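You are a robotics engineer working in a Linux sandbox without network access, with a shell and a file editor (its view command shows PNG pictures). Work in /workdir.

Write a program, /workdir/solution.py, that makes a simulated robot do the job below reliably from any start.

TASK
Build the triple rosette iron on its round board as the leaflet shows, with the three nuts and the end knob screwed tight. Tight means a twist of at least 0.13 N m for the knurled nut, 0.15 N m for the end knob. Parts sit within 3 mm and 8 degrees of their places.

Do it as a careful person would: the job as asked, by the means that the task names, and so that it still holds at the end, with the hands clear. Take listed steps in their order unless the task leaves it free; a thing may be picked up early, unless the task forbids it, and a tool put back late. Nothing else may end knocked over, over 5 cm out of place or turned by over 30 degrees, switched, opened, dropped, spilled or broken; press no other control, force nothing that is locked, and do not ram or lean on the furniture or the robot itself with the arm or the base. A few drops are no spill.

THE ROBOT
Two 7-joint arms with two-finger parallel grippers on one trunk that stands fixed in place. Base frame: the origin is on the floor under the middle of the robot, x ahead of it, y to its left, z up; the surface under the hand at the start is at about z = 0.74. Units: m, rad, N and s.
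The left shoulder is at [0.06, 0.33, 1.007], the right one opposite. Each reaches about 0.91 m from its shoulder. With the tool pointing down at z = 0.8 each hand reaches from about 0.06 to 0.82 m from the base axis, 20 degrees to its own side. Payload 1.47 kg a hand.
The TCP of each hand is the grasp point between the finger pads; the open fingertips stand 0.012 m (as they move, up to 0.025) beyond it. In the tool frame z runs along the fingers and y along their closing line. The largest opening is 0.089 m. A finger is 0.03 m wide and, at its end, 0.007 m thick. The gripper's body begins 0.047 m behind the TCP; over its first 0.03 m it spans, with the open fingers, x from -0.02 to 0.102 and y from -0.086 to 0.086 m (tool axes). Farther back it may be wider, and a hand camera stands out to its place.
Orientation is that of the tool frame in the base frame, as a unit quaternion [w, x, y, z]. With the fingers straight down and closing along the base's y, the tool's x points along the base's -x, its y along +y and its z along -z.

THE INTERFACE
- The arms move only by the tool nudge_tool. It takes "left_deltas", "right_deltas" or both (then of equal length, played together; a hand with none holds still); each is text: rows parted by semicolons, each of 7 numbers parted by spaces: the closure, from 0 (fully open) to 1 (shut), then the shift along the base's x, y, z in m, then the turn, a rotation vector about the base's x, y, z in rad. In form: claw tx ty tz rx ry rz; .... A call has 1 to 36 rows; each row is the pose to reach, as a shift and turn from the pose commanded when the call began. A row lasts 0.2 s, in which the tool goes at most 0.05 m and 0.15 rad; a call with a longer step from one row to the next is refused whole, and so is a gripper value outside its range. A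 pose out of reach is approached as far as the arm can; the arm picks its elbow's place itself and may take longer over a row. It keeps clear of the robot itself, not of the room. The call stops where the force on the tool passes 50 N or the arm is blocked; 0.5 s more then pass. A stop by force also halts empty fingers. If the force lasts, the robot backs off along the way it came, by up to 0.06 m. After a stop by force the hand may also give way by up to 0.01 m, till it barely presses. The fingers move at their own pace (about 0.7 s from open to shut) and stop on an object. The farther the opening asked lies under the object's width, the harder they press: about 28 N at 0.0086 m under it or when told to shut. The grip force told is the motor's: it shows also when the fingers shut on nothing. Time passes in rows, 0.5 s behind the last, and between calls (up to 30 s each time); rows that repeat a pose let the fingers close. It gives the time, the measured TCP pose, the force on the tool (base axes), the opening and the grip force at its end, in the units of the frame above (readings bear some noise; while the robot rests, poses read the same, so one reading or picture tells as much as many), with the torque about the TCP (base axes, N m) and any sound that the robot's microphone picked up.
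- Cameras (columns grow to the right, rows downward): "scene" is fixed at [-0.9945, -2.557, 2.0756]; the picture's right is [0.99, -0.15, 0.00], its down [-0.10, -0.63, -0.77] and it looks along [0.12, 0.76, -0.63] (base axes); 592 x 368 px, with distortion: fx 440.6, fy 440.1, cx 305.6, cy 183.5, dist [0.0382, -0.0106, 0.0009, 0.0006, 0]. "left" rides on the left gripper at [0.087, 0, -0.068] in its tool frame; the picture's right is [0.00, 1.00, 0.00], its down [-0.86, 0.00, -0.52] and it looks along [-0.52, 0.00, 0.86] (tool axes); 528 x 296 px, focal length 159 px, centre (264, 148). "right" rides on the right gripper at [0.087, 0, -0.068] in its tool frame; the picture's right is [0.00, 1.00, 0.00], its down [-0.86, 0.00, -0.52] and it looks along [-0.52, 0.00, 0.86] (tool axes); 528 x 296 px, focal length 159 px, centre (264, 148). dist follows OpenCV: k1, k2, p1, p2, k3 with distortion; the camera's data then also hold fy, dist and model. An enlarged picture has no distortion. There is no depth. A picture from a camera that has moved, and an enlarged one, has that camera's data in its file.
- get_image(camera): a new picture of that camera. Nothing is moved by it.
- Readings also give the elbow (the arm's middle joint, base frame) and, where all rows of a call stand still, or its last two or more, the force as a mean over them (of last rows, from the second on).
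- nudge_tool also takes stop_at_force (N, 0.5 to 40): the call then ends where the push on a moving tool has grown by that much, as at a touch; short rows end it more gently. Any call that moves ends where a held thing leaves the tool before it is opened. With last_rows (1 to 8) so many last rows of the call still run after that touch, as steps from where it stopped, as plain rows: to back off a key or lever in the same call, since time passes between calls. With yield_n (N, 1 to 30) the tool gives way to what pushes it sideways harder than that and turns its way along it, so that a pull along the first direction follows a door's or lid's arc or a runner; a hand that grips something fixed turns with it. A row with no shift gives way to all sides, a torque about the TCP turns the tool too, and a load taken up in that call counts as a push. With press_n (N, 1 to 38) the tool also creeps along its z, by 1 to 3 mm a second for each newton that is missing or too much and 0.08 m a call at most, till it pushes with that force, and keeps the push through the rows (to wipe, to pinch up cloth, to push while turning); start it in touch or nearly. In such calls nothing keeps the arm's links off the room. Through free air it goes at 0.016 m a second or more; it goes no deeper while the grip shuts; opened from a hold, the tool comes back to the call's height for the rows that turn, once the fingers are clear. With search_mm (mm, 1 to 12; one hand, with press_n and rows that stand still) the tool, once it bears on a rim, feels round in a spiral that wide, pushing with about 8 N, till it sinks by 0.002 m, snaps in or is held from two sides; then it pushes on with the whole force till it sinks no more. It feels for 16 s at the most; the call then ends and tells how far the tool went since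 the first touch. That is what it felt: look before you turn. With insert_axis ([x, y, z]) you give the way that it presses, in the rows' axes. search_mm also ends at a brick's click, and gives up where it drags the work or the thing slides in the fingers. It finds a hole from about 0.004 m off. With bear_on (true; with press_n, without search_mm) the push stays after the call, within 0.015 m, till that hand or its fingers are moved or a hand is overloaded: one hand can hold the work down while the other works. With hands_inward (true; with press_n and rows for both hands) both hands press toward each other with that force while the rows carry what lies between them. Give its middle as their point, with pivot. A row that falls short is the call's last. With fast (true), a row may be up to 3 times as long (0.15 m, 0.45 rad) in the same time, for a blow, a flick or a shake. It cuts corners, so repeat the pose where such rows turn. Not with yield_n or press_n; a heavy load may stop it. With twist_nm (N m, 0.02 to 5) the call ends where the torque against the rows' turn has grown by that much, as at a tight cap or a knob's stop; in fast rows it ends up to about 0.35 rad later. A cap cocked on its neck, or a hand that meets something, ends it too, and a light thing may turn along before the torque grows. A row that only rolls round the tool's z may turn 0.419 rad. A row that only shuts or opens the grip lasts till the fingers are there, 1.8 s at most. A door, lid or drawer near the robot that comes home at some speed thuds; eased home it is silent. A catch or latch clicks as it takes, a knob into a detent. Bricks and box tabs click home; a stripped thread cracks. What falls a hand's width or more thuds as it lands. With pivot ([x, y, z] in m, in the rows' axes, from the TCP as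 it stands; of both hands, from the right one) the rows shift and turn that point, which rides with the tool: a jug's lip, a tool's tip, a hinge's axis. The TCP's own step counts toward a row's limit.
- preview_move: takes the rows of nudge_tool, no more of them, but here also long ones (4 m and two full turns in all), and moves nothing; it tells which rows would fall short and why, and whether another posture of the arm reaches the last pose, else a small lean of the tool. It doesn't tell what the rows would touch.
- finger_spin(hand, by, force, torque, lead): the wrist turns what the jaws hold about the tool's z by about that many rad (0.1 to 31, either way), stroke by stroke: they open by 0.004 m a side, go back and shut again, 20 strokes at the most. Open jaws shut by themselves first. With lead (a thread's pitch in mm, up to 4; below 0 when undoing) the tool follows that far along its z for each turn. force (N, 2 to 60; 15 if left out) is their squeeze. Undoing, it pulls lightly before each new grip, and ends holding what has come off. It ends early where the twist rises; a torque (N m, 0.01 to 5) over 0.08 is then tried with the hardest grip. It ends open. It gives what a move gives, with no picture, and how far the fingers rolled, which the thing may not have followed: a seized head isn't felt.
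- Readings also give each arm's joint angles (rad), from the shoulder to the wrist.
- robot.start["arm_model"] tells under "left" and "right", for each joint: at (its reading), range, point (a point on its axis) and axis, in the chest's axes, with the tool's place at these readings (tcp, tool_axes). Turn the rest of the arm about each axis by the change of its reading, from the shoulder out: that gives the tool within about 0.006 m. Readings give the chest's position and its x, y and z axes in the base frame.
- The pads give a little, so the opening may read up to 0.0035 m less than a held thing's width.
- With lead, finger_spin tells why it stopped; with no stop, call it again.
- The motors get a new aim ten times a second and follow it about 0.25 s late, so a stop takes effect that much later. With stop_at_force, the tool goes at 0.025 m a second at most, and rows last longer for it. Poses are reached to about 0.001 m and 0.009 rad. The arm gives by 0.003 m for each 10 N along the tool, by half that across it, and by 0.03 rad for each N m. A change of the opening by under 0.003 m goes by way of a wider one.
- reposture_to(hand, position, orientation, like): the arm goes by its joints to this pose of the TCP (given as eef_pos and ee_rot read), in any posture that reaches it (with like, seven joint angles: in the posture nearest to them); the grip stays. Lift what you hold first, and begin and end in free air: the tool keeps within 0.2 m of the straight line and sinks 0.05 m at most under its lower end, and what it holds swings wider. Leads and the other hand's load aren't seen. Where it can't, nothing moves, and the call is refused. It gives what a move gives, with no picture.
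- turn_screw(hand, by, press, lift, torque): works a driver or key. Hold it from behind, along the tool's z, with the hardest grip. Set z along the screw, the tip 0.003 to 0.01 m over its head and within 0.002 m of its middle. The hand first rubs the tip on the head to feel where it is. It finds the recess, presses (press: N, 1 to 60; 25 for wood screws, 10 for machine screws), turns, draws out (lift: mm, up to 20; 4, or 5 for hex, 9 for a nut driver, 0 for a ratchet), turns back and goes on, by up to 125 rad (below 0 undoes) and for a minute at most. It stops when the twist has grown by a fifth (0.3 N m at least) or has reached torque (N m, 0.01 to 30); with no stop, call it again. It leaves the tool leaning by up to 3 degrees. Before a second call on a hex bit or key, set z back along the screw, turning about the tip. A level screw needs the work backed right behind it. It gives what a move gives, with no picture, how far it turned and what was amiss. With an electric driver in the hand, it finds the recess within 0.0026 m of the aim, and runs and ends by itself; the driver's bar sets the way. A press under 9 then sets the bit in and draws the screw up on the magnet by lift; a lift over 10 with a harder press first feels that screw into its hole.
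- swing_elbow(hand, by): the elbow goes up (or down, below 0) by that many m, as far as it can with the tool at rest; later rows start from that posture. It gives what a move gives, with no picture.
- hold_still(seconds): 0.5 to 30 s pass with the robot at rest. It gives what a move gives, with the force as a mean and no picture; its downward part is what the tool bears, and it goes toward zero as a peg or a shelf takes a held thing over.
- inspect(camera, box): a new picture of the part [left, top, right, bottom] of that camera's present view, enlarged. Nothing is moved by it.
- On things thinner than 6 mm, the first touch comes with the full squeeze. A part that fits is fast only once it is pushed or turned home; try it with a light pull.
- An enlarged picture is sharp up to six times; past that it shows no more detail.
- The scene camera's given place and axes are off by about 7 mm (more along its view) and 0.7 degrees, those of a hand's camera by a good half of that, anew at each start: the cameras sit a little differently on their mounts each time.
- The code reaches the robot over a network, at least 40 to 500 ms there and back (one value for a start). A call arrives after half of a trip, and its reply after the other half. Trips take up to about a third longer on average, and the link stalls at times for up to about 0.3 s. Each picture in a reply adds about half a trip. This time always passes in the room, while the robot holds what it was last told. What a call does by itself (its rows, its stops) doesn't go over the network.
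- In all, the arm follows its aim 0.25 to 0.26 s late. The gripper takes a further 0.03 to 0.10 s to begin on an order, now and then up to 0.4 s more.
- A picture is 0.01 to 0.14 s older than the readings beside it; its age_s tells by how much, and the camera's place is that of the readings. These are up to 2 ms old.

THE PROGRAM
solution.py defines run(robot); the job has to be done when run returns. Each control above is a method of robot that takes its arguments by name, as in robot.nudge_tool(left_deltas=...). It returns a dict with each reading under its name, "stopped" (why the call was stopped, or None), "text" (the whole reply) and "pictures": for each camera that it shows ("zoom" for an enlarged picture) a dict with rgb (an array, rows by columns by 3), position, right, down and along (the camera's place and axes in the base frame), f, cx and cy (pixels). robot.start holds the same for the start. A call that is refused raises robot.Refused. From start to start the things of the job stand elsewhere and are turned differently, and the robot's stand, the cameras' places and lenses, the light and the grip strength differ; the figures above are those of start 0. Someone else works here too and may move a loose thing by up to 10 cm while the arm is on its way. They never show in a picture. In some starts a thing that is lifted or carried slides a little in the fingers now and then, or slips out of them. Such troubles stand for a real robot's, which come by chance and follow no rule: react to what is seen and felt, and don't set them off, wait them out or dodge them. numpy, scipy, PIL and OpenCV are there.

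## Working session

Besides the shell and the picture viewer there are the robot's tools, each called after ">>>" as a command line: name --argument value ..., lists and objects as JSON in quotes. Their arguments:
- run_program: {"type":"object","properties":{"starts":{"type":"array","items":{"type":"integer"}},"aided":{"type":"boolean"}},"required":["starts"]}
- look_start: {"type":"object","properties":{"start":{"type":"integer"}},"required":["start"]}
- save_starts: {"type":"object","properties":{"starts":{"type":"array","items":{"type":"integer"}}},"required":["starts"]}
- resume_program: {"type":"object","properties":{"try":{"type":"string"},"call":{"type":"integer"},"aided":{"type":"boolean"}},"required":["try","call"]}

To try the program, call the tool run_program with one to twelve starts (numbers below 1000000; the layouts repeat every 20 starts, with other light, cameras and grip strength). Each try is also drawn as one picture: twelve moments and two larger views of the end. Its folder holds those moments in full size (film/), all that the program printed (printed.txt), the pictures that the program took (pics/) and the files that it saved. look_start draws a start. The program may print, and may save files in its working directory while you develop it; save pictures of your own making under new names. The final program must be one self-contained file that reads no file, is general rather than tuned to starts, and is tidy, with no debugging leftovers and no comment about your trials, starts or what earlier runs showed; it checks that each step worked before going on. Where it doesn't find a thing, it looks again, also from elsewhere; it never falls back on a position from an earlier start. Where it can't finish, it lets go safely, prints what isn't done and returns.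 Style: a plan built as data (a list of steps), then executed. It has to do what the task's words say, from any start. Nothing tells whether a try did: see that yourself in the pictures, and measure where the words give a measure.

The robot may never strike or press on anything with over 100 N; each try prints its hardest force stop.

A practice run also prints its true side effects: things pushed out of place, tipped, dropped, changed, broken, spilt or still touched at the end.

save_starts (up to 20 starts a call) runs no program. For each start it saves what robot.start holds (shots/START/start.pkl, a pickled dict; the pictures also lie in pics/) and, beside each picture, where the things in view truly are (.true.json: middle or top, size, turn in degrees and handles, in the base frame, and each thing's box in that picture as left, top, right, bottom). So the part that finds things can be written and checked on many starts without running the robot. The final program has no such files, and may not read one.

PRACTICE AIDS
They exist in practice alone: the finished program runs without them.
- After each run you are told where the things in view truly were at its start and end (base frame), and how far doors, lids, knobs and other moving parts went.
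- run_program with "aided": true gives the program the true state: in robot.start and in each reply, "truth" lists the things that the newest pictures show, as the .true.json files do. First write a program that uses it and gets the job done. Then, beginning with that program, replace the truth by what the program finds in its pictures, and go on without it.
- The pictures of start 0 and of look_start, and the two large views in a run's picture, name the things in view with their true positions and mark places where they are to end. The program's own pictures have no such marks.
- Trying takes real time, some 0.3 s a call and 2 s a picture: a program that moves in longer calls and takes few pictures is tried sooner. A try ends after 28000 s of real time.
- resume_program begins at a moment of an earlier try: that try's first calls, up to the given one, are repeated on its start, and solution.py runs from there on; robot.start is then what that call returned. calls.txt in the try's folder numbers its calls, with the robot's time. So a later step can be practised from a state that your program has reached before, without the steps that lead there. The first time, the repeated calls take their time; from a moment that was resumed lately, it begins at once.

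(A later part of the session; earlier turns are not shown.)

View /workdir/runs/002_start1/pics/000_scene.png

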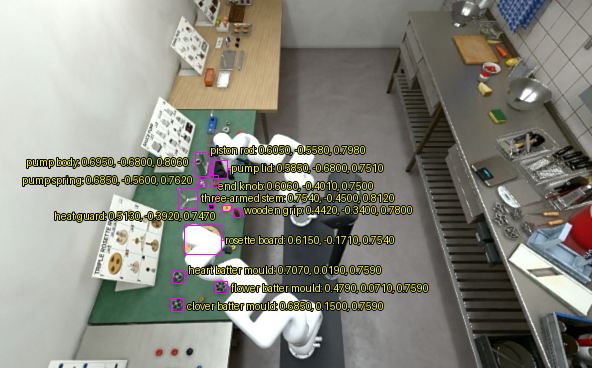

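```bash
cd /workdir; mkdir -p dev; cat > dev/mont.py <<'E'
import pickle,cv2,numpy as np,json
for g in range(4):
    rows=[]
    for s in range(g*5,g*5+5):
        d=pickle.load(open(f'shots/{s}/start.pkl','rb'))
        r=[cv2.resize(d['pictures'][c]['rgb'],(528,296)) for c in('scene','right','left')]
        im=np.hstack(r)[:,:,::-1].copy(); cv2.putText(im,str(s),(5,20),0,.7,(0,255,255),2)
        rows.append(im)
    cv2.imwrite(f'dev/m{g}.png',np.vstack(rows))
for s in range(20):
    T={}
    for c in('scene','right','left'):
        for t in json.load(open(f'shots/{s}/pics/000_{c}.true.json'))['things']:
            T[(t['name'],tuple(t['centre']))]=t
    d=pickle.load(open(f'shots/{s}/start.pkl','rb'))
    print(s,d['left_eef_pos'],d['right_eef_pos'],d['pictures']['scene']['position'],d['pictures']['left']['f'],d['pictures']['right']['f'])
    for k in sorted(T): t=T[k]; print('   ',t['name'],t['centre'],t['size'],t['yaw'],t['tilt'],t['foot_top_z'])
E
python3 dev/mont.py
```

```text
0 [0.4208, 0.1923, 1.007] [0.433, -0.1632, 1.0411] [-0.9945 -2.557   2.0756] 158.7 158.7
    clover batter mould [0.491, 0.181, 0.759] [0.058, 0.058, 0.038] 151.0 0 [0.74, 0.778]
    end bush [0.6, 0.505, 0.745] [0.028, 0.027, 0.011] 101.0 0 [0.74, 0.751]
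    end knob [0.433, -0.241, 0.75] [0.028, 0.027, 0.021] -153.0 0 [0.74, 0.761]
    flower batter mould [0.561, 0.31, 0.759] [0.055, 0.053, 0.038] -113.0 0 [0.74, 0.778]
    heart batter mould [0.614, 0.228, 0.759] [0.057, 0.053, 0.038] 84.0 0 [0.74, 0.778]
    heat guard [0.625, -0.334, 0.747] [0.048, 0.048, 0.014] 54.0 0 [0.74, 0.754]
    knurled nut [0.411, 0.037, 0.747] [0.023, 0.022, 0.015] 20.0 0 [0.74, 0.755]
    knurled nut [0.483, -0.294, 0.747] [0.023, 0.022, 0.015] 3.0 0 [0.74, 0.755]
    knurled nut [0.599, 0.151, 0.747] [0.023, 0.022, 0.015] 21.0 0 [0.74, 0.755]
    piston rod [0.555, -0.408, 0.798] [0.029, 0.029, 0.115] 90.0 0 [0.74, 0.855]
    pump spring [0.635, -0.41, 0.762] [0.028, 0.027, 0.045] 90.0 0 [0.74, 0.785]
    rosette board [0.582, 0.015, 0.754] [0.2, 0.2, 0.029] -92.0 0 [0.74, 0.769]
    three-armed stem [0.62, -0.174, 0.812] [0.115, 0.1, 0.144] -102.0 0 [0.74, 0.884]
    thumb nut [0.53, 0.505, 0.75] [0.03, 0.029, 0.02] 90.0 0 [0.74, 0.76]
    wooden grip [0.409, -0.039, 0.78] [0.028, 0.027, 0.08] 14.0 0 [0.74, 0.82]
1 [0.4628, 0.0052, 1.0292] [0.4405, -0.4976, 0.9832] [0.0621 0.4209 2.3027] 158.7 158.7
    clover batter mould [0.685, 0.15, 0.759] [0.058, 0.058, 0.038] 71.0 0 [0.74, 0.778]
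    end knob [0.606, -0.401, 0.75] [0.028, 0.027, 0.021] 10.0 0 [0.74, 0.761]
    flower batter mould [0.479, 0.071, 0.759] [0.055, 0.053, 0.038] 172.0 0 [0.74, 0.778]
    guide bush [0.47, -0.74, 0.751] [0.035, 0.035, 0.023] 90.0 0 [0.74, 0.763]
    heart batter mould [0.707, 0.019, 0.759] [0.057, 0.053, 0.038] -91.0 0 [0.74, 0.778]
    heat guard [0.513, -0.392, 0.747] [0.048, 0.048, 0.014] -178.0 0 [0.74, 0.754]
    knurled nut [0.44, -0.138, 0.747] [0.023, 0.022, 0.015] 62.0 0 [0.74, 0.755]
    knurled nut [0.566, 0.131, 0.747] [0.023, 0.022, 0.015] -21.0 0 [0.74, 0.755]
    knurled nut [0.654, -0.436, 0.747] [0.023, 0.022, 0.015] 84.0 0 [0.74, 0.755]
    piston rod [0.605, -0.558, 0.798] [0.029, 0.029, 0.115] 90.0 0 [0.74, 0.855]
    pump body [0.695, -0.68, 0.806] [0.104, 0.042, 0.132] -90.0 0 [0.74, 0.872]
    pump lid [0.585, -0.68, 0.751] [0.144, 0.094, 0.022] -90.0 0 [0.74, 0.762]
    pump spring [0.685, -0.56, 0.762] [0.028, 0.027, 0.045] 90.0 0 [0.74, 0.785]
    rosette board [0.615, -0.171, 0.754] [0.2, 0.2, 0.029] 37.0 0 [0.74, 0.769]
    three-armed stem [0.754, -0.45, 0.812] [0.115, 0.1, 0.144] 100.0 0 [0.74, 0.884]
    wooden grip [0.442, -0.34, 0.78] [0.028, 0.027, 0.08] 100.0 0 [0.74, 0.82]
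2 [0.3857, 0.0675, 1.0766] [0.3761, -0.2694, 1.0914] [-0.0522  0.9892  1.547 ] 158.7 158.7
    clover batter mould [0.461, 0.268, 0.759] [0.058, 0.058, 0.038] -24.0 0 [0.74, 0.778]
    end knob [0.408, -0.391, 0.75] [0.028, 0.027, 0.021] 178.0 0 [0.74, 0.761]
    flower batter mould [0.448, 0.144, 0.759] [0.055, 0.053, 0.038] -43.0 0 [0.74, 0.778]
    heart batter mould [0.339, 0.149, 0.759] [0.057, 0.053, 0.038] -79.0 0 [0.74, 0.778]
    heat guard [0.362, -0.192, 0.747] [0.048, 0.048, 0.014] -81.0 0 [0.74, 0.754]
    knurled nut [0.278, -0.076, 0.747] [0.023, 0.022, 0.015] 79.0 0 [0.74, 0.755]
    knurled nut [0.382, -0.041, 0.747] [0.023, 0.022, 0.015] 96.0 0 [0.74, 0.755]
    knurled nut [0.477, -0.164, 0.747] [0.023, 0.022, 0.015] -37.0 0 [0.74, 0.755]
    piston rod [0.455, -0.458, 0.798] [0.029, 0.029, 0.115] 90.0 0 [0.74, 0.855]
    pump spring [0.535, -0.46, 0.762] [0.028, 0.027, 0.045] 90.0 0 [0.74, 0.785]
    rosette board [0.541, -0.019, 0.754] [0.2, 0.2, 0.029] -84.0 0 [0.74, 0.769]
    three-armed stem [0.593, -0.217, 0.812] [0.115, 0.1, 0.144] -78.0 0 [0.74, 0.884]
    wooden grip [0.584, -0.385, 0.78] [0.028, 0.027, 0.08] -134.0 0 [0.74, 0.82]
3 [0.4435, 0.1305, 1.0603] [0.4115, -0.2113, 1.0806] [-0.6561 -2.7413  2.056 ] 158.7 158.7
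    clover batter mould [0.782, 0.182, 0.759] [0.058, 0.058, 0.038] -69.0 0 [0.74, 0.778]
    end knob [0.699, -0.233, 0.75] [0.028, 0.027, 0.021] -57.0 0 [0.74, 0.761]
    flower batter mould [0.619, 0.248, 0.759] [0.055, 0.053, 0.038] 115.0 0 [0.74, 0.778]
    heart batter mould [0.509, 0.234, 0.759] [0.057, 0.053, 0.038] -109.0 0 [0.74, 0.778]
    heat guard [0.413, -0.055, 0.747] [0.048, 0.048, 0.014] -50.0 0 [0.74, 0.754]
    knurled nut [0.427, 0.097, 0.747] [0.023, 0.022, 0.015] 12.0 0 [0.74, 0.755]
    knurled nut [0.429, 0.206, 0.747] [0.023, 0.022, 0.015] -18.0 0 [0.74, 0.755]
    knurled nut [0.597, -0.255, 0.747] [0.023, 0.022, 0.015] -70.0 0 [0.74, 0.755]
    piston rod [0.555, -0.458, 0.798] [0.029, 0.029, 0.115] 90.0 0 [0.74, 0.855]
    rosette board [0.604, -0.023, 0.754] [0.2, 0.2, 0.029] 103.0 0 [0.74, 0.769]
    three-armed stem [0.53, -0.351, 0.812] [0.115, 0.1, 0.144] -90.0 0 [0.74, 0.884]
    wooden grip [0.508, -0.23, 0.78] [0.028, 0.027, 0.08] 82.0 0 [0.74, 0.82]
4 [0.363, 0.1474, 1.0922] [0.4451, -0.1263, 0.9866] [-0.069   0.7199  2.274 ] 158.7 158.7
    clover batter mould [0.56, 0.307, 0.759] [0.058, 0.058, 0.038] 104.0 0 [0.74, 0.778]
    end knob [0.481, -0.29, 0.75] [0.028, 0.027, 0.021] -166.0 0 [0.74, 0.761]
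    flower batter mould [0.435, 0.32, 0.759] [0.055, 0.053, 0.038] 28.0 0 [0.74, 0.778]
    heart batter mould [0.7, 0.344, 0.759] [0.057, 0.053, 0.038] -38.0 0 [0.74, 0.778]
    heat guard [0.414, -0.35, 0.747] [0.048, 0.048, 0.014] -26.0 0 [0.74, 0.754]
    knurled nut [0.336, 0.053, 0.747] [0.023, 0.022, 0.015] -107.0 0 [0.74, 0.755]
    knurled nut [0.363, 0.132, 0.747] [0.023, 0.022, 0.015] 119.0 0 [0.74, 0.755]
    knurled nut [0.452, -0.065, 0.747] [0.023, 0.022, 0.015] 51.0 0 [0.74, 0.755]
    piston rod [0.505, -0.358, 0.798] [0.029, 0.029, 0.115] 90.0 0 [0.74, 0.855]
    pump body [0.595, -0.48, 0.806] [0.104, 0.042, 0.132] -90.0 0 [0.74, 0.872]
    pump lid [0.485, -0.48, 0.751] [0.144, 0.094, 0.022] -90.0 0 [0.74, 0.762]
    pump spring [0.585, -0.36, 0.762] [0.028, 0.027, 0.045] 90.0 0 [0.74, 0.785]
    rosette board [0.545, 0.104, 0.754] [0.2, 0.2, 0.029] -97.0 0 [0.74, 0.769]
    rosette iron leaflet [0.832, -0.002, 0.873] [0.42, 0.193, 0.265] -88.0 0 [0.74, 1.005]
    three-armed stem [0.623, -0.091, 0.812] [0.115, 0.1, 0.144] 24.0 0 [0.74, 0.884]
    wooden grip [0.392, -0.038, 0.78] [0.028, 0.027, 0.08] -107.0 0 [0.74, 0.82]
5 [0.463, -0.0038, 1.0736] [0.4423, -0.4546, 1.0541] [0.0099 1.7713 1.407 ] 158.7 158.7
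    clover batter mould [0.502, 0.085, 0.759] [0.058, 0.058, 0.038] -108.0 0 [0.74, 0.778]
    end knob [0.399, -0.293, 0.75] [0.028, 0.027, 0.021] 26.0 0 [0.74, 0.761]
    flower batter mould [0.379, 0.12, 0.759] [0.055, 0.053, 0.038] -126.0 0 [0.74, 0.778]
    guide bush [0.37, -0.69, 0.751] [0.035, 0.035, 0.023] 90.0 0 [0.74, 0.763]
    heart batter mould [0.337, 0.005, 0.759] [0.057, 0.053, 0.038] 6.0 0 [0.74, 0.778]
    heat guard [0.633, -0.318, 0.747] [0.048, 0.048, 0.014] -1.0 0 [0.74, 0.754]
    knurled nut [0.342, -0.059, 0.747] [0.023, 0.022, 0.015] 127.0 0 [0.74, 0.755]
    knurled nut [0.405, -0.109, 0.747] [0.023, 0.022, 0.015] -12.0 0 [0.74, 0.755]
    knurled nut [0.459, -0.201, 0.747] [0.023, 0.022, 0.015] 62.0 0 [0.74, 0.755]
    piston rod [0.505, -0.508, 0.798] [0.029, 0.029, 0.115] 90.0 0 [0.74, 0.855]
    pump body [0.595, -0.63, 0.806] [0.104, 0.042, 0.132] -90.0 0 [0.74, 0.872]
    pump lid [0.485, -0.63, 0.751] [0.144, 0.094, 0.022] -90.0 0 [0.74, 0.762]
    pump spring [0.585, -0.51, 0.762] [0.028, 0.027, 0.045] 90.0 0 [0.74, 0.785]
    rosette board [0.591, -0.107, 0.754] [0.2, 0.2, 0.029] -91.0 0 [0.74, 0.769]
    three-armed stem [0.508, -0.332, 0.812] [0.115, 0.1, 0.144] 96.0 0 [0.74, 0.884]
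    wooden grip [0.393, -0.347, 0.78] [0.028, 0.027, 0.08] -109.0 0 [0.74, 0.82]
6 [0.4475, 0.118, 1.048] [0.3966, -0.2387, 1.0715] [-0.5875  1.5143  1.5229] 158.7 158.7
    clover batter mould [0.623, 0.213, 0.759] [0.058, 0.058, 0.038] -78.0 0 [0.74, 0.778]
    end knob [0.507, -0.265, 0.75] [0.028, 0.027, 0.021] -68.0 0 [0.74, 0.761]
    flower batter mould [0.502, 0.199, 0.759] [0.055, 0.053, 0.038] 2.0 0 [0.74, 0.778]
    heart batter mould [0.751, 0.305, 0.759] [0.057, 0.053, 0.038] -97.0 0 [0.74, 0.778]
    heat guard [0.54, -0.145, 0.747] [0.048, 0.048, 0.014] 38.0 0 [0.74, 0.754]
    knurled nut [0.387, -0.05, 0.747] [0.023, 0.022, 0.015] 51.0 0 [0.74, 0.755]
    knurled nut [0.418, 0.111, 0.747] [0.023, 0.022, 0.015] -82.0 0 [0.74, 0.755]
    knurled nut [0.442, 0.0, 0.747] [0.023, 0.022, 0.015] 68.0 0 [0.74, 0.755]
    piston rod [0.555, -0.408, 0.798] [0.029, 0.029, 0.115] 90.0 0 [0.74, 0.855]
    pump spring [0.635, -0.41, 0.762] [0.028, 0.027, 0.045] 90.0 0 [0.74, 0.785]
    rosette board [0.605, 0.037, 0.754] [0.2, 0.2, 0.029] -90.0 0 [0.74, 0.769]
    three-armed stem [0.676, -0.26, 0.812] [0.115, 0.1, 0.144] 7.0 0 [0.74, 0.884]
    wooden grip [0.464, -0.133, 0.78] [0.028, 0.027, 0.08] 19.0 0 [0.74, 0.82]
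7 [0.4965, -0.013, 1.045] [0.4324, -0.4729, 1.0707] [0.0079 1.0461 1.2246] 158.7 158.7
    clover batter mould [0.332, 0.18, 0.759] [0.058, 0.058, 0.038] -159.0 0 [0.74, 0.778]
    end knob [0.322, -0.332, 0.75] [0.028, 0.027, 0.021] 104.0 0 [0.74, 0.761]
    flower batter mould [0.513, 0.128, 0.759] [0.055, 0.053, 0.038] 65.0 0 [0.74, 0.778]
    heart batter mould [0.625, 0.167, 0.759] [0.057, 0.053, 0.038] -108.0 0 [0.74, 0.778]
    heat guard [0.311, -0.25, 0.747] [0.048, 0.048, 0.014] -148.0 0 [0.74, 0.754]
    knurled nut [0.263, -0.125, 0.747] [0.023, 0.022, 0.015] 93.0 0 [0.74, 0.755]
    knurled nut [0.269, 0.0, 0.747] [0.023, 0.022, 0.015] -16.0 0 [0.74, 0.755]
    knurled nut [0.295, -0.081, 0.747] [0.023, 0.022, 0.015] 74.0 0 [0.74, 0.755]
    piston rod [0.405, -0.508, 0.798] [0.029, 0.029, 0.115] 90.0 0 [0.74, 0.855]
    pump body [0.495, -0.63, 0.806] [0.104, 0.042, 0.132] -90.0 0 [0.74, 0.872]
    pump lid [0.385, -0.63, 0.751] [0.144, 0.094, 0.022] -90.0 0 [0.74, 0.762]
    pump spring [0.485, -0.51, 0.762] [0.028, 0.027, 0.045] 90.0 0 [0.74, 0.785]
    rosette board [0.454, -0.071, 0.754] [0.2, 0.2, 0.029] 69.0 0 [0.74, 0.769]
    rosette iron leaflet [0.749, -0.144, 0.873] [0.42, 0.193, 0.265] -87.0 0 [0.74, 1.005]
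    three-armed stem [0.477, -0.343, 0.812] [0.115, 0.1, 0.144] 125.0 0 [0.74, 0.884]
    wooden grip [0.318, -0.415, 0.78] [0.028, 0.027, 0.08] 170.0 0 [0.74, 0.82]
8 [0.4605, 0.0453, 1.0005] [0.5582, -0.3497, 1.0293] [0.1826 1.2968 1.7138] 158.7 158.7
    clover batter mould [0.717, 0.068, 0.759] [0.058, 0.058, 0.038] 111.0 0 [0.74, 0.778]
    end knob [0.456, -0.386, 0.75] [0.028, 0.027, 0.021] -108.0 0 [0.74, 0.761]
    flower batter mould [0.588, 0.205, 0.759] [0.055, 0.053, 0.038] 18.0 0 [0.74, 0.778]
    heart batter mould [0.444, 0.133, 0.759] [0.057, 0.053, 0.038] 132.0 0 [0.74, 0.778]
    heat guard [0.389, -0.122, 0.747] [0.048, 0.048, 0.014] 150.0 0 [0.74, 0.754]
    knurled nut [0.442, -0.336, 0.747] [0.023, 0.022, 0.015] 31.0 0 [0.74, 0.755]
    knurled nut [0.486, 0.046, 0.747] [0.023, 0.022, 0.015] -65.0 0 [0.74, 0.755]
    knurled nut [0.654, 0.152, 0.747] [0.023, 0.022, 0.015] -135.0 0 [0.74, 0.755]
    piston rod [0.555, -0.508, 0.798] [0.029, 0.029, 0.115] 90.0 0 [0.74, 0.855]
    pump body [0.645, -0.63, 0.806] [0.104, 0.042, 0.132] -90.0 0 [0.74, 0.872]
    pump lid [0.535, -0.63, 0.751] [0.144, 0.094, 0.022] -90.0 0 [0.74, 0.762]
    pump spring [0.635, -0.51, 0.762] [0.028, 0.027, 0.045] 90.0 0 [0.74, 0.785]
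    rosette board [0.603, -0.104, 0.754] [0.2, 0.2, 0.029] -87.0 0 [0.74, 0.769]
    three-armed stem [0.678, -0.29, 0.812] [0.115, 0.1, 0.144] -90.0 0 [0.74, 0.884]
    thumb nut [0.53, 0.405, 0.75] [0.03, 0.029, 0.02] 90.0 0 [0.74, 0.76]
    wooden grip [0.493, -0.307, 0.78] [0.028, 0.027, 0.08] -118.0 0 [0.74, 0.82]
9 [0.4338, 0.1615, 1.0345] [0.4255, -0.182, 1.0185] [-1.0141 -2.5394  2.2338] 158.7 158.7
    clover batter mould [0.498, 0.225, 0.759] [0.058, 0.058, 0.038] 147.0 0 [0.74, 0.778]
    end knob [0.594, -0.128, 0.75] [0.028, 0.027, 0.021] -109.0 0 [0.74, 0.761]
    flower batter mould [0.777, 0.282, 0.759] [0.055, 0.053, 0.038] -148.0 0 [0.74, 0.778]
    heart batter mould [0.599, 0.211, 0.759] [0.057, 0.053, 0.038] 64.0 0 [0.74, 0.778]
    heat guard [0.54, -0.304, 0.747] [0.048, 0.048, 0.014] -109.0 0 [0.74, 0.754]
    knurled nut [0.421, 0.081, 0.747] [0.023, 0.022, 0.015] 88.0 0 [0.74, 0.755]
    knurled nut [0.54, -0.223, 0.747] [0.023, 0.022, 0.015] -42.0 0 [0.74, 0.755]
    knurled nut [0.687, 0.252, 0.747] [0.023, 0.022, 0.015] -148.0 0 [0.74, 0.755]
    piston rod [0.555, -0.408, 0.798] [0.029, 0.029, 0.115] 90.0 0 [0.74, 0.855]
    pump spring [0.635, -0.41, 0.762] [0.028, 0.027, 0.045] 90.0 0 [0.74, 0.785]
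    rosette board [0.59, 0.024, 0.754] [0.2, 0.2, 0.029] -102.0 0 [0.74, 0.769]
    three-armed stem [0.412, -0.171, 0.812] [0.115, 0.1, 0.144] -89.0 0 [0.74, 0.884]
    wooden grip [0.634, -0.213, 0.78] [0.028, 0.027, 0.08] 147.0 0 [0.74, 0.82]
10 [0.5089, 0.088, 1.0214] [0.3957, -0.2399, 1.0784] [-0.9261 -2.848   1.782 ] 158.7 158.7
    clover batter mould [0.845, 0.182, 0.759] [0.058, 0.058, 0.038] 35.0 0 [0.74, 0.778]
    end knob [0.427, -0.102, 0.75] [0.028, 0.027, 0.021] -22.0 0 [0.74, 0.761]
    flower batter mould [0.602, 0.235, 0.759] [0.055, 0.053, 0.038] -160.0 0 [0.74, 0.778]
    heart batter mould [0.424, 0.155, 0.759] [0.057, 0.053, 0.038] 170.0 0 [0.74, 0.778]
    heat guard [0.478, -0.235, 0.747] [0.048, 0.048, 0.014] 42.0 0 [0.74, 0.754]
    knurled nut [0.401, -0.003, 0.747] [0.023, 0.022, 0.015] 71.0 0 [0.74, 0.755]
    knurled nut [0.41, -0.232, 0.747] [0.023, 0.022, 0.015] 91.0 0 [0.74, 0.755]
    knurled nut [0.587, 0.139, 0.747] [0.023, 0.022, 0.015] 160.0 0 [0.74, 0.755]
    piston rod [0.555, -0.458, 0.798] [0.029, 0.029, 0.115] 90.0 0 [0.74, 0.855]
    rosette board [0.602, -0.035, 0.754] [0.2, 0.2, 0.029] -69.0 0 [0.74, 0.769]
    rosette iron leaflet [0.855, -0.124, 0.873] [0.42, 0.193, 0.265] -92.0 0 [0.74, 1.005]
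    three-armed stem [0.66, -0.256, 0.812] [0.115, 0.1, 0.144] -85.0 0 [0.74, 0.884]
    wooden grip [0.526, -0.312, 0.78] [0.028, 0.027, 0.08] 153.0 0 [0.74, 0.82]
11 [0.3878, 0.0545, 1.0712] [0.4767, -0.347, 1.0491] [0.0158 1.4946 1.3997] 158.7 158.7
    clover batter mould [0.389, 0.21, 0.759] [0.058, 0.058, 0.038] -99.0 0 [0.74, 0.778]
    end knob [0.558, -0.41, 0.75] [0.028, 0.027, 0.021] -154.0 0 [0.74, 0.761]
    flower batter mould [0.676, 0.273, 0.759] [0.055, 0.053, 0.038] -76.0 0 [0.74, 0.778]
    guide bush [0.32, -0.64, 0.751] [0.035, 0.035, 0.023] 90.0 0 [0.74, 0.763]
    heart batter mould [0.289, 0.092, 0.759] [0.057, 0.053, 0.038] -167.0 0 [0.74, 0.778]
    heat guard [0.382, -0.288, 0.747] [0.048, 0.048, 0.014] 157.0 0 [0.74, 0.754]
    knurled nut [0.331, -0.118, 0.747] [0.023, 0.022, 0.015] 55.0 0 [0.74, 0.755]
    knurled nut [0.347, -0.359, 0.747] [0.023, 0.022, 0.015] -30.0 0 [0.74, 0.755]
    knurled nut [0.571, 0.241, 0.747] [0.023, 0.022, 0.015] -27.0 0 [0.74, 0.755]
    piston rod [0.455, -0.458, 0.798] [0.029, 0.029, 0.115] 90.0 0 [0.74, 0.855]
    pump body [0.545, -0.58, 0.806] [0.104, 0.042, 0.132] -90.0 0 [0.74, 0.872]
    pump lid [0.435, -0.58, 0.751] [0.144, 0.094, 0.022] -90.0 0 [0.74, 0.762]
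    pump spring [0.535, -0.46, 0.762] [0.028, 0.027, 0.045] 90.0 0 [0.74, 0.785]
    rosette board [0.496, -0.022, 0.754] [0.2, 0.2, 0.029] -80.0 0 [0.74, 0.769]
    three-armed stem [0.502, -0.238, 0.812] [0.115, 0.1, 0.144] -92.0 0 [0.74, 0.884]
    wooden grip [0.36, -0.186, 0.78] [0.028, 0.027, 0.08] -164.0 0 [0.74, 0.82]
12 [0.4396, 0.1445, 1.0426] [0.42, -0.1943, 1.0823] [-0.0296  1.2098  1.4429] 158.7 158.7
    clover batter mould [0.554, 0.349, 0.759] [0.058, 0.058, 0.038] -54.0 0 [0.74, 0.778]
    end knob [0.422, -0.296, 0.75] [0.028, 0.027, 0.021] -173.0 0 [0.74, 0.761]
    flower batter mould [0.381, 0.301, 0.759] [0.055, 0.053, 0.038] 14.0 0 [0.74, 0.778]
    heart batter mould [0.5, 0.236, 0.759] [0.057, 0.053, 0.038] 53.0 0 [0.74, 0.778]
    heat guard [0.354, -0.206, 0.747] [0.048, 0.048, 0.014] 55.0 0 [0.74, 0.754]
    knurled nut [0.314, 0.042, 0.747] [0.023, 0.022, 0.015] 71.0 0 [0.74, 0.755]
    knurled nut [0.349, -0.143, 0.747] [0.023, 0.022, 0.015] -75.0 0 [0.74, 0.755]
    knurled nut [0.38, 0.192, 0.747] [0.023, 0.022, 0.015] -175.0 0 [0.74, 0.755]
    piston rod [0.455, -0.358, 0.798] [0.029, 0.029, 0.115] 90.0 0 [0.74, 0.855]
    pump body [0.545, -0.48, 0.806] [0.104, 0.042, 0.132] -90.0 0 [0.74, 0.872]
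    pump lid [0.435, -0.48, 0.751] [0.144, 0.094, 0.022] -90.0 0 [0.74, 0.762]
    pump spring [0.535, -0.36, 0.762] [0.028, 0.027, 0.045] 90.0 0 [0.74, 0.785]
    rosette board [0.511, 0.069, 0.754] [0.2, 0.2, 0.029] -89.0 0 [0.74, 0.769]
    rosette iron leaflet [0.799, 0.179, 0.873] [0.42, 0.193, 0.265] -94.0 0 [0.74, 1.005]
    three-armed stem [0.584, -0.166, 0.812] [0.115, 0.1, 0.144] -61.0 0 [0.74, 0.884]
    wooden grip [0.478, -0.186, 0.78] [0.028, 0.027, 0.08] 171.0 0 [0.74, 0.82]
13 [0.3874, 0.0579, 1.0879] [0.3612, -0.2892, 1.0911] [-0.9841 -2.694   2.1863] 158.7 158.7
    clover batter mould [0.309, 0.08, 0.759] [0.058, 0.058, 0.038] 138.0 0 [0.74, 0.778]
    end knob [0.37, -0.266, 0.75] [0.028, 0.027, 0.021] -110.0 0 [0.74, 0.761]
    flower batter mould [0.569, 0.122, 0.759] [0.055, 0.053, 0.038] -36.0 0 [0.74, 0.778]
    heart batter mould [0.446, 0.151, 0.759] [0.057, 0.053, 0.038] -82.0 0 [0.74, 0.778]
    heat guard [0.31, -0.014, 0.747] [0.048, 0.048, 0.014] -154.0 0 [0.74, 0.754]
    knurled nut [0.349, -0.128, 0.747] [0.023, 0.022, 0.015] 76.0 0 [0.74, 0.755]
    knurled nut [0.374, 0.22, 0.747] [0.023, 0.022, 0.015] 59.0 0 [0.74, 0.755]
    knurled nut [0.421, -0.392, 0.747] [0.023, 0.022, 0.015] -67.0 0 [0.74, 0.755]
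    piston rod [0.455, -0.508, 0.798] [0.029, 0.029, 0.115] 90.0 0 [0.74, 0.855]
    pump spring [0.535, -0.51, 0.762] [0.028, 0.027, 0.045] 90.0 0 [0.74, 0.785]
    rosette board [0.511, -0.065, 0.754] [0.2, 0.2, 0.029] -73.0 0 [0.74, 0.769]
    three-armed stem [0.569, -0.285, 0.812] [0.115, 0.1, 0.144] -70.0 0 [0.74, 0.884]
    wooden grip [0.426, -0.301, 0.78] [0.028, 0.027, 0.08] -13.0 0 [0.74, 0.82]
14 [0.4573, 0.0728, 1.0463] [0.47, -0.2656, 1.0124] [0.0949 1.0685 1.3377] 158.7 158.7
    clover batter mould [0.465, 0.197, 0.759] [0.058, 0.058, 0.038] 37.0 0 [0.74, 0.778]
    end knob [0.327, -0.354, 0.75] [0.028, 0.027, 0.021] -56.0 0 [0.74, 0.761]
    flower batter mould [0.553, 0.172, 0.759] [0.055, 0.053, 0.038] -172.0 0 [0.74, 0.778]
    heart batter mould [0.34, 0.196, 0.759] [0.057, 0.053, 0.038] 127.0 0 [0.74, 0.778]
    heat guard [0.399, -0.195, 0.747] [0.048, 0.048, 0.014] -100.0 0 [0.74, 0.754]
    knurled nut [0.308, -0.024, 0.747] [0.023, 0.022, 0.015] -162.0 0 [0.74, 0.755]
    knurled nut [0.348, 0.049, 0.747] [0.023, 0.022, 0.015] -116.0 0 [0.74, 0.755]
    knurled nut [0.405, -0.295, 0.747] [0.023, 0.022, 0.015] 77.0 0 [0.74, 0.755]
    piston rod [0.455, -0.458, 0.798] [0.029, 0.029, 0.115] 90.0 0 [0.74, 0.855]
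    pump body [0.545, -0.58, 0.806] [0.104, 0.042, 0.132] -90.0 0 [0.74, 0.872]
    pump lid [0.435, -0.58, 0.751] [0.144, 0.094, 0.022] -90.0 0 [0.74, 0.762]
    pump spring [0.535, -0.46, 0.762] [0.028, 0.027, 0.045] 90.0 0 [0.74, 0.785]
    rosette board [0.523, -0.025, 0.754] [0.2, 0.2, 0.029] -74.0 0 [0.74, 0.769]
    rosette iron leaflet [0.765, 0.086, 0.873] [0.42, 0.193, 0.265] -92.0 0 [0.74, 1.005]
    three-armed stem [0.614, -0.263, 0.812] [0.115, 0.1, 0.144] -59.0 0 [0.74, 0.884]
    wooden grip [0.488, -0.191, 0.78] [0.028, 0.027, 0.08] -65.0 0 [0.74, 0.82]
15 [0.4628, -0.0091, 1.0321] [0.4539, -0.4714, 1.0869] [-0.0502  1.3736  1.364 ] 158.7 158.7
    clover batter mould [0.506, 0.173, 0.759] [0.058, 0.058, 0.038] -48.0 0 [0.74, 0.778]
    end knob [0.297, -0.399, 0.75] [0.028, 0.027, 0.021] 59.0 0 [0.74, 0.761]
    flower batter mould [0.343, 0.095, 0.759] [0.055, 0.053, 0.038] 122.0 0 [0.74, 0.778]
    heart batter mould [0.269, -0.012, 0.759] [0.057, 0.053, 0.038] -80.0 0 [0.74, 0.778]
    heat guard [0.389, -0.256, 0.747] [0.048, 0.048, 0.014] -5.0 0 [0.74, 0.754]
    knurled nut [0.263, -0.102, 0.747] [0.023, 0.022, 0.015] 48.0 0 [0.74, 0.755]
    knurled nut [0.308, -0.153, 0.747] [0.023, 0.022, 0.015] 95.0 0 [0.74, 0.755]
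    knurled nut [0.416, 0.117, 0.747] [0.023, 0.022, 0.015] -113.0 0 [0.74, 0.755]
    piston rod [0.405, -0.508, 0.798] [0.029, 0.029, 0.115] 90.0 0 [0.74, 0.855]
    pump body [0.495, -0.63, 0.806] [0.104, 0.042, 0.132] -90.0 0 [0.74, 0.872]
    pump lid [0.385, -0.63, 0.751] [0.144, 0.094, 0.022] -90.0 0 [0.74, 0.762]
    pump spring [0.485, -0.51, 0.762] [0.028, 0.027, 0.045] 90.0 0 [0.74, 0.785]
    rosette board [0.466, -0.087, 0.754] [0.2, 0.2, 0.029] -72.0 0 [0.74, 0.769]
    rosette iron leaflet [0.751, -0.066, 0.873] [0.42, 0.193, 0.265] -94.0 0 [0.74, 1.005]
    three-armed stem [0.485, -0.355, 0.812] [0.115, 0.1, 0.144] -172.0 0 [0.74, 0.884]
    wooden grip [0.362, -0.411, 0.78] [0.028, 0.027, 0.08] 86.0 0 [0.74, 0.82]
16 [0.4626, -0.0133, 1.0262] [0.4415, -0.4642, 1.0202] [-0.0883  1.3741  1.3041] 158.7 158.7
    clover batter mould [0.559, 0.077, 0.759] [0.058, 0.058, 0.038] -90.0 0 [0.74, 0.778]
    end knob [0.414, -0.347, 0.75] [0.028, 0.027, 0.021] -100.0 0 [0.74, 0.761]
    flower batter mould [0.642, 0.15, 0.759] [0.055, 0.053, 0.038] 98.0 0 [0.74, 0.778]
    guide bush [0.32, -0.74, 0.751] [0.035, 0.035, 0.023] 90.0 0 [0.74, 0.763]
    heart batter mould [0.385, 0.039, 0.759] [0.057, 0.053, 0.038] -91.0 0 [0.74, 0.778]
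    heat guard [0.309, -0.251, 0.747] [0.048, 0.048, 0.014] -81.0 0 [0.74, 0.754]
    knurled nut [0.296, -0.142, 0.747] [0.023, 0.022, 0.015] 62.0 0 [0.74, 0.755]
    knurled nut [0.304, -0.357, 0.747] [0.023, 0.022, 0.015] 54.0 0 [0.74, 0.755]
    knurled nut [0.317, -0.075, 0.747] [0.023, 0.022, 0.015] 87.0 0 [0.74, 0.755]
    piston rod [0.455, -0.558, 0.798] [0.029, 0.029, 0.115] 90.0 0 [0.74, 0.855]
    pump body [0.545, -0.68, 0.806] [0.104, 0.042, 0.132] -90.0 0 [0.74, 0.872]
    pump lid [0.435, -0.68, 0.751] [0.144, 0.094, 0.022] -90.0 0 [0.74, 0.762]
    pump spring [0.535, -0.56, 0.762] [0.028, 0.027, 0.045] 90.0 0 [0.74, 0.785]
    rosette board [0.494, -0.126, 0.754] [0.2, 0.2, 0.029] -83.0 0 [0.74, 0.769]
    three-armed stem [0.558, -0.341, 0.812] [0.115, 0.1, 0.144] -79.0 0 [0.74, 0.884]
    wooden grip [0.426, -0.282, 0.78] [0.028, 0.027, 0.08] -58.0 0 [0.74, 0.82]
17 [0.4547, 0.0858, 1.0333] [0.4608, -0.4447, 0.9864] [0.3794 0.8731 1.3509] 158.7 158.7
    clover batter mould [0.644, 0.188, 0.759] [0.058, 0.058, 0.038] 99.0 0 [0.74, 0.778]
    end knob [0.581, -0.446, 0.75] [0.028, 0.027, 0.021] -34.0 0 [0.74, 0.761]
    flower batter mould [0.492, 0.206, 0.759] [0.055, 0.053, 0.038] -87.0 0 [0.74, 0.778]
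    guide bush [0.37, -0.69, 0.751] [0.035, 0.035, 0.023] 90.0 0 [0.74, 0.763]
    heart batter mould [0.548, 0.104, 0.759] [0.057, 0.053, 0.038] -84.0 0 [0.74, 0.778]
    heat guard [0.461, -0.26, 0.747] [0.048, 0.048, 0.014] -112.0 0 [0.74, 0.754]
    knurled nut [0.33, -0.316, 0.747] [0.023, 0.022, 0.015] 2.0 0 [0.74, 0.755]
    knurled nut [0.336, -0.081, 0.747] [0.023, 0.022, 0.015] 34.0 0 [0.74, 0.755]
    knurled nut [0.372, 0.068, 0.747] [0.023, 0.022, 0.015] 97.0 0 [0.74, 0.755]
    piston rod [0.505, -0.508, 0.798] [0.029, 0.029, 0.115] 90.0 0 [0.74, 0.855]
    pump body [0.595, -0.63, 0.806] [0.104, 0.042, 0.132] -90.0 0 [0.74, 0.872]
    pump lid [0.485, -0.63, 0.751] [0.144, 0.094, 0.022] -90.0 0 [0.74, 0.762]
    pump spring [0.585, -0.51, 0.762] [0.028, 0.027, 0.045] 90.0 0 [0.74, 0.785]
    rosette board [0.545, -0.074, 0.754] [0.2, 0.2, 0.029] -79.0 0 [0.74, 0.769]
    three-armed stem [0.637, -0.316, 0.812] [0.115, 0.1, 0.144] -102.0 0 [0.74, 0.884]
    wooden grip [0.417, -0.334, 0.78] [0.028, 0.027, 0.08] 64.0 0 [0.74, 0.82]
18 [0.4514, 0.1023, 0.9863] [0.4013, -0.2303, 1.0552] [-0.7274 -2.8028  2.0514] 158.7 158.7
    clover batter mould [0.446, 0.004, 0.759] [0.058, 0.058, 0.038] -66.0 0 [0.74, 0.778]
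    end bush [0.6, 0.405, 0.745] [0.028, 0.027, 0.011] 101.0 0 [0.74, 0.751]
    end bush [0.67, 0.405, 0.745] [0.028, 0.027, 0.011] 90.0 0 [0.74, 0.751]
    end knob [0.418, -0.208, 0.75] [0.028, 0.027, 0.021] -151.0 0 [0.74, 0.761]
    flower batter mould [0.617, 0.149, 0.759] [0.055, 0.053, 0.038] -51.0 0 [0.74, 0.778]
    heart batter mould [0.712, 0.18, 0.759] [0.057, 0.053, 0.038] -130.0 0 [0.74, 0.778]
    heat guard [0.515, -0.352, 0.747] [0.048, 0.048, 0.014] -131.0 0 [0.74, 0.754]
    knurled nut [0.392, 0.107, 0.747] [0.023, 0.022, 0.015] 55.0 0 [0.74, 0.755]
    knurled nut [0.467, -0.067, 0.747] [0.023, 0.022, 0.015] 93.0 0 [0.74, 0.755]
    knurled nut [0.526, -0.201, 0.747] [0.023, 0.022, 0.015] -85.0 0 [0.74, 0.755]
    piston rod [0.555, -0.508, 0.798] [0.029, 0.029, 0.115] 90.0 0 [0.74, 0.855]
    rosette board [0.614, -0.053, 0.754] [0.2, 0.2, 0.029] 177.0 0 [0.74, 0.769]
    three-armed stem [0.643, -0.262, 0.812] [0.115, 0.1, 0.144] -156.0 0 [0.74, 0.884]
    thumb nut [0.53, 0.405, 0.75] [0.03, 0.029, 0.02] 90.0 0 [0.74, 0.76]
    wheel spacer [0.475, 0.47, 0.745] [0.021, 0.02, 0.01] 134.0 0 [0.74, 0.75]
    wooden grip [0.499, -0.274, 0.78] [0.028, 0.027, 0.08] 72.0 0 [0.74, 0.82]
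19 [0.4911, 0.0712, 0.9857] [0.3947, -0.2412, 1.0618] [-0.7064 -2.7634  2.1204] 158.7 158.7
    clover batter mould [0.727, 0.144, 0.759] [0.058, 0.058, 0.038] -115.0 0 [0.74, 0.778]
    end bush [0.6, 0.405, 0.745] [0.028, 0.027, 0.011] 101.0 0 [0.74, 0.751]
    end bush [0.67, 0.405, 0.745] [0.028, 0.027, 0.011] 90.0 0 [0.74, 0.751]
    end knob [0.628, -0.377, 0.75] [0.028, 0.027, 0.021] 92.0 0 [0.74, 0.761]
    flower batter mould [0.604, 0.224, 0.759] [0.055, 0.053, 0.038] -5.0 0 [0.74, 0.778]
    heart batter mould [0.382, 0.035, 0.759] [0.057, 0.053, 0.038] 78.0 0 [0.74, 0.778]
    heat guard [0.409, -0.466, 0.747] [0.048, 0.048, 0.014] 179.0 0 [0.74, 0.754]
    knurled nut [0.434, -0.162, 0.747] [0.023, 0.022, 0.015] -151.0 0 [0.74, 0.755]
    knurled nut [0.453, -0.112, 0.747] [0.023, 0.022, 0.015] -166.0 0 [0.74, 0.755]
    knurled nut [0.474, 0.103, 0.747] [0.023, 0.022, 0.015] 75.0 0 [0.74, 0.755]
    piston rod [0.555, -0.508, 0.798] [0.029, 0.029, 0.115] 90.0 0 [0.74, 0.855]
    rosette board [0.612, -0.051, 0.754] [0.2, 0.2, 0.029] 164.0 0 [0.74, 0.769]
    rosette iron leaflet [0.888, 0.019, 0.873] [0.42, 0.193, 0.265] -89.0 0 [0.74, 1.005]
    three-armed stem [0.473, -0.306, 0.812] [0.115, 0.1, 0.144] -94.0 0 [0.74, 0.884]
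    thumb nut [0.53, 0.405, 0.75] [0.03, 0.029, 0.02] 90.0 0 [0.74, 0.76]
    wooden grip [0.735, -0.319, 0.78] [0.028, 0.027, 0.08] 96.0 0 [0.74, 0.82]
```

View /workdir/dev/m0.png

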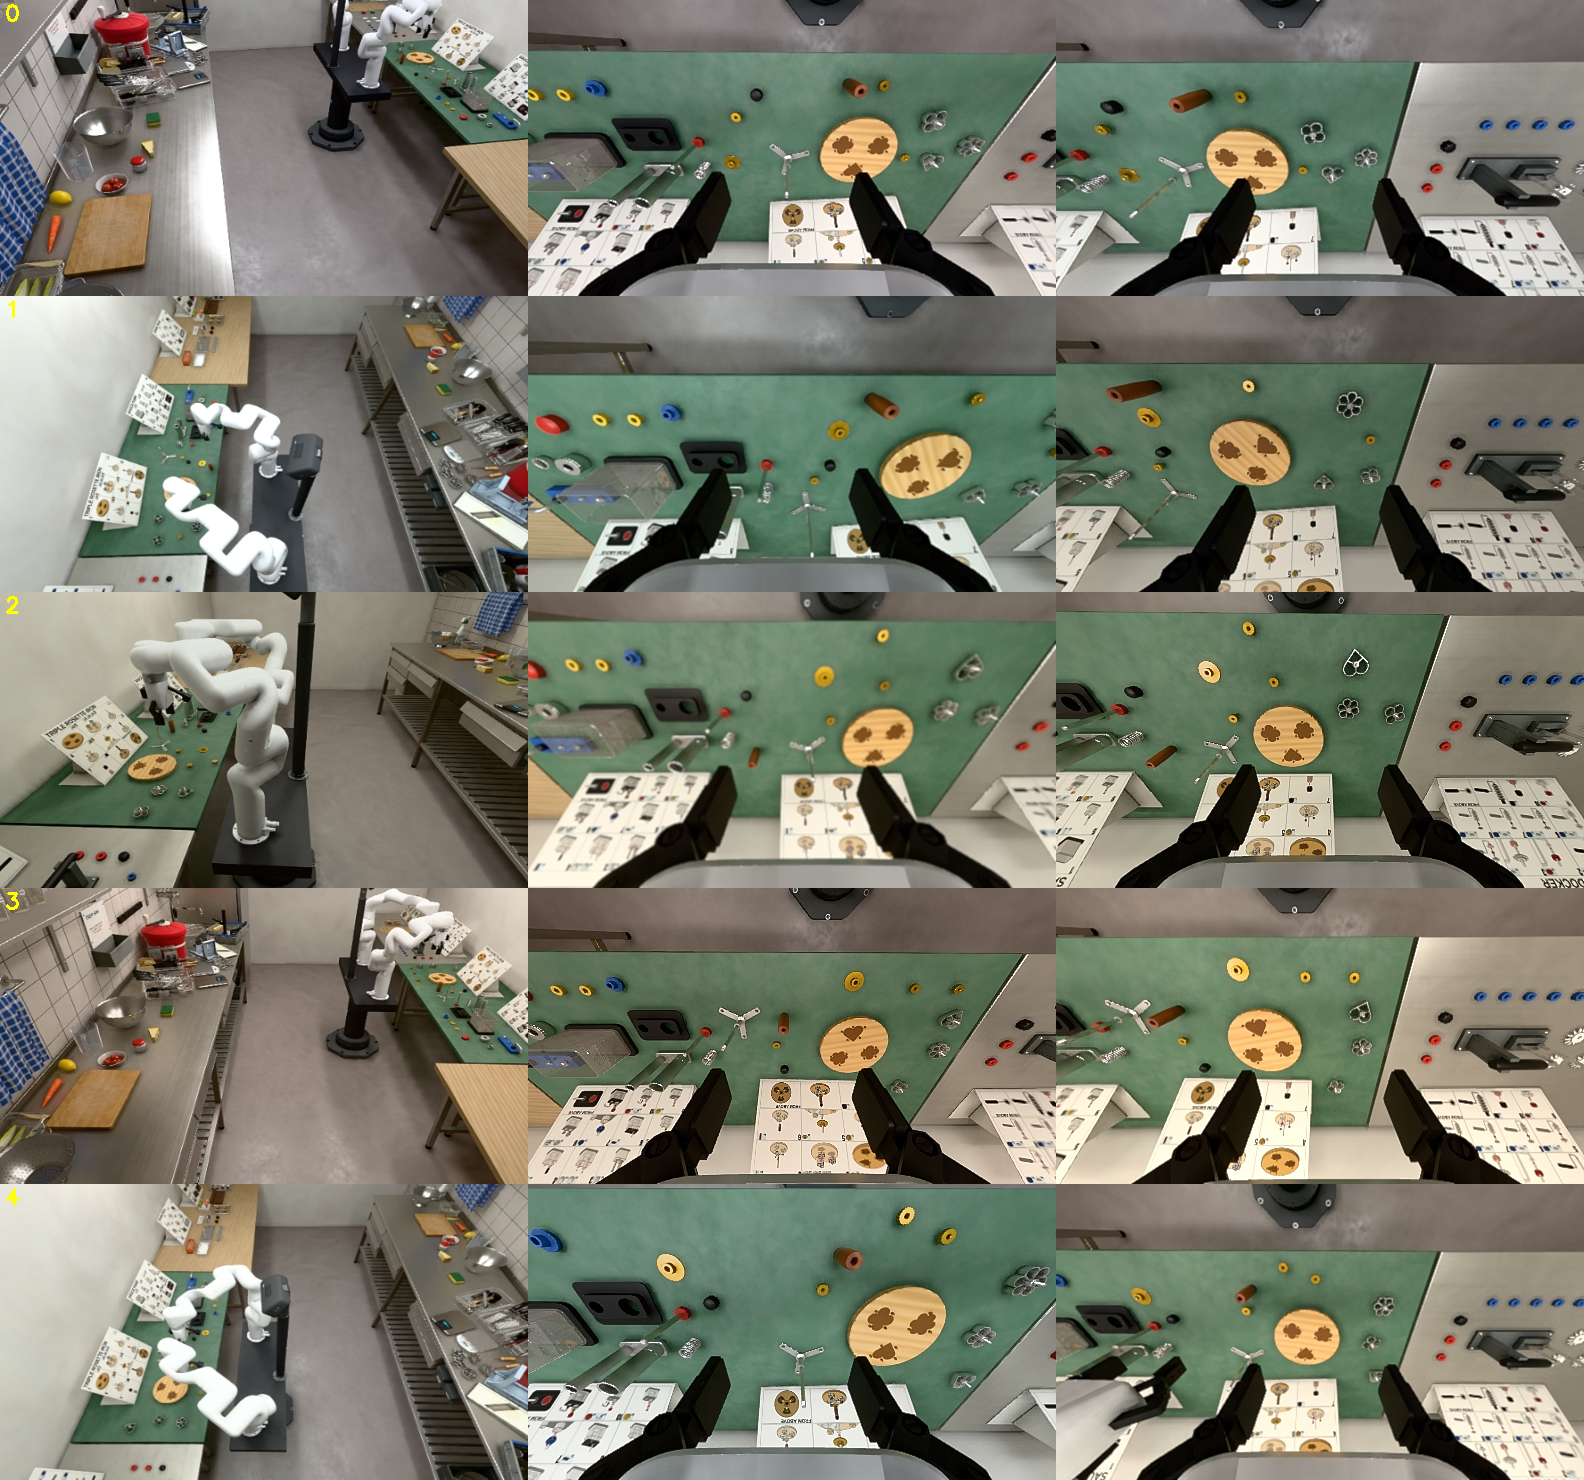

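```bash
cd /workdir; cat > dev/base.py <<'E'
import numpy as np, cv2, pickle, json
from scipy.spatial.transform import Rotation as Rot

DOWN = np.array([[-1., 0, 0], [0, 1, 0], [0, 0, -1]])
def rz(a): return Rot.from_rotvec([0, 0, a]).as_matrix()
def ry(a): return Rot.from_rotvec([0, a, 0]).as_matrix()
def rx(a): return Rot.from_rotvec([a, 0, 0]).as_matrix()
def q2m(q): return Rot.from_quat([q[1], q[2], q[3], q[0]]).as_matrix()

class Arm:
    def __init__(s, robot, side):
        s.r, s.side = robot, side
        s.last = robot.start
        s.p = np.array(robot.start[side + '_eef_pos']); s.R = q2m(robot.start[side + '_ee_rot']); s.c = 0.
    def rows(s, rows, **kw):
        txt = '; '.join(' '.join('%.5f' % v for v in r) for r in rows)
        s.last = s.r.nudge_tool(**{s.side + '_deltas': txt}, **kw)
        return s.last
    def go(s, p=None, R=None, c=None, step=0.04, hold=0, **kw):
        p = s.p if p is None else np.array(p, float); R = s.R if R is None else R
        if c is not None: s.c = c
        d = p - s.p; w = Rot.from_matrix(R @ s.R.T).as_rotvec()
        n = int(max(1, np.ceil(np.linalg.norm(d) / step), np.ceil(np.linalg.norm(w) / 0.14)))
        o = s.rows([[s.c, *(d * min(i, n) / n), *(w * min(i, n) / n)] for i in range(1, n + 1 + hold)], **kw)
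        s.p, s.R = p, R
        if o['stopped']:
            print('STOP', o['stopped']); s.p = np.array(o[s.side + '_eef_pos'])
        return o
E
cat dev/base.py > solution.py; cat >> solution.py <<'E'

def run(robot):
    L, Rr = Arm(robot, 'left'), Arm(robot, 'right')
    Rr.go([0.40, -0.40, 1.08], DOWN)
    o = L.go([0.60, 0.04, 1.03], ry(-0.6) @ DOWN)
    print(o['text']); print(o.keys()); print(o['pictures'].keys())
    o = robot.get_image(camera='left'); print(o['text'])
    for b in ([110, 20, 420, 230], [130, 40, 270, 130], [250, 40, 400, 130],[130, 110, 270, 200], [250, 110, 400, 200]):
        o = robot.inspect(camera='left', box=b); print(o['text']); print({k: (v if k != 'rgb' else v.shape) for k, v in o['pictures']['zoom'].items()})
E
```

```text
(no output)
```

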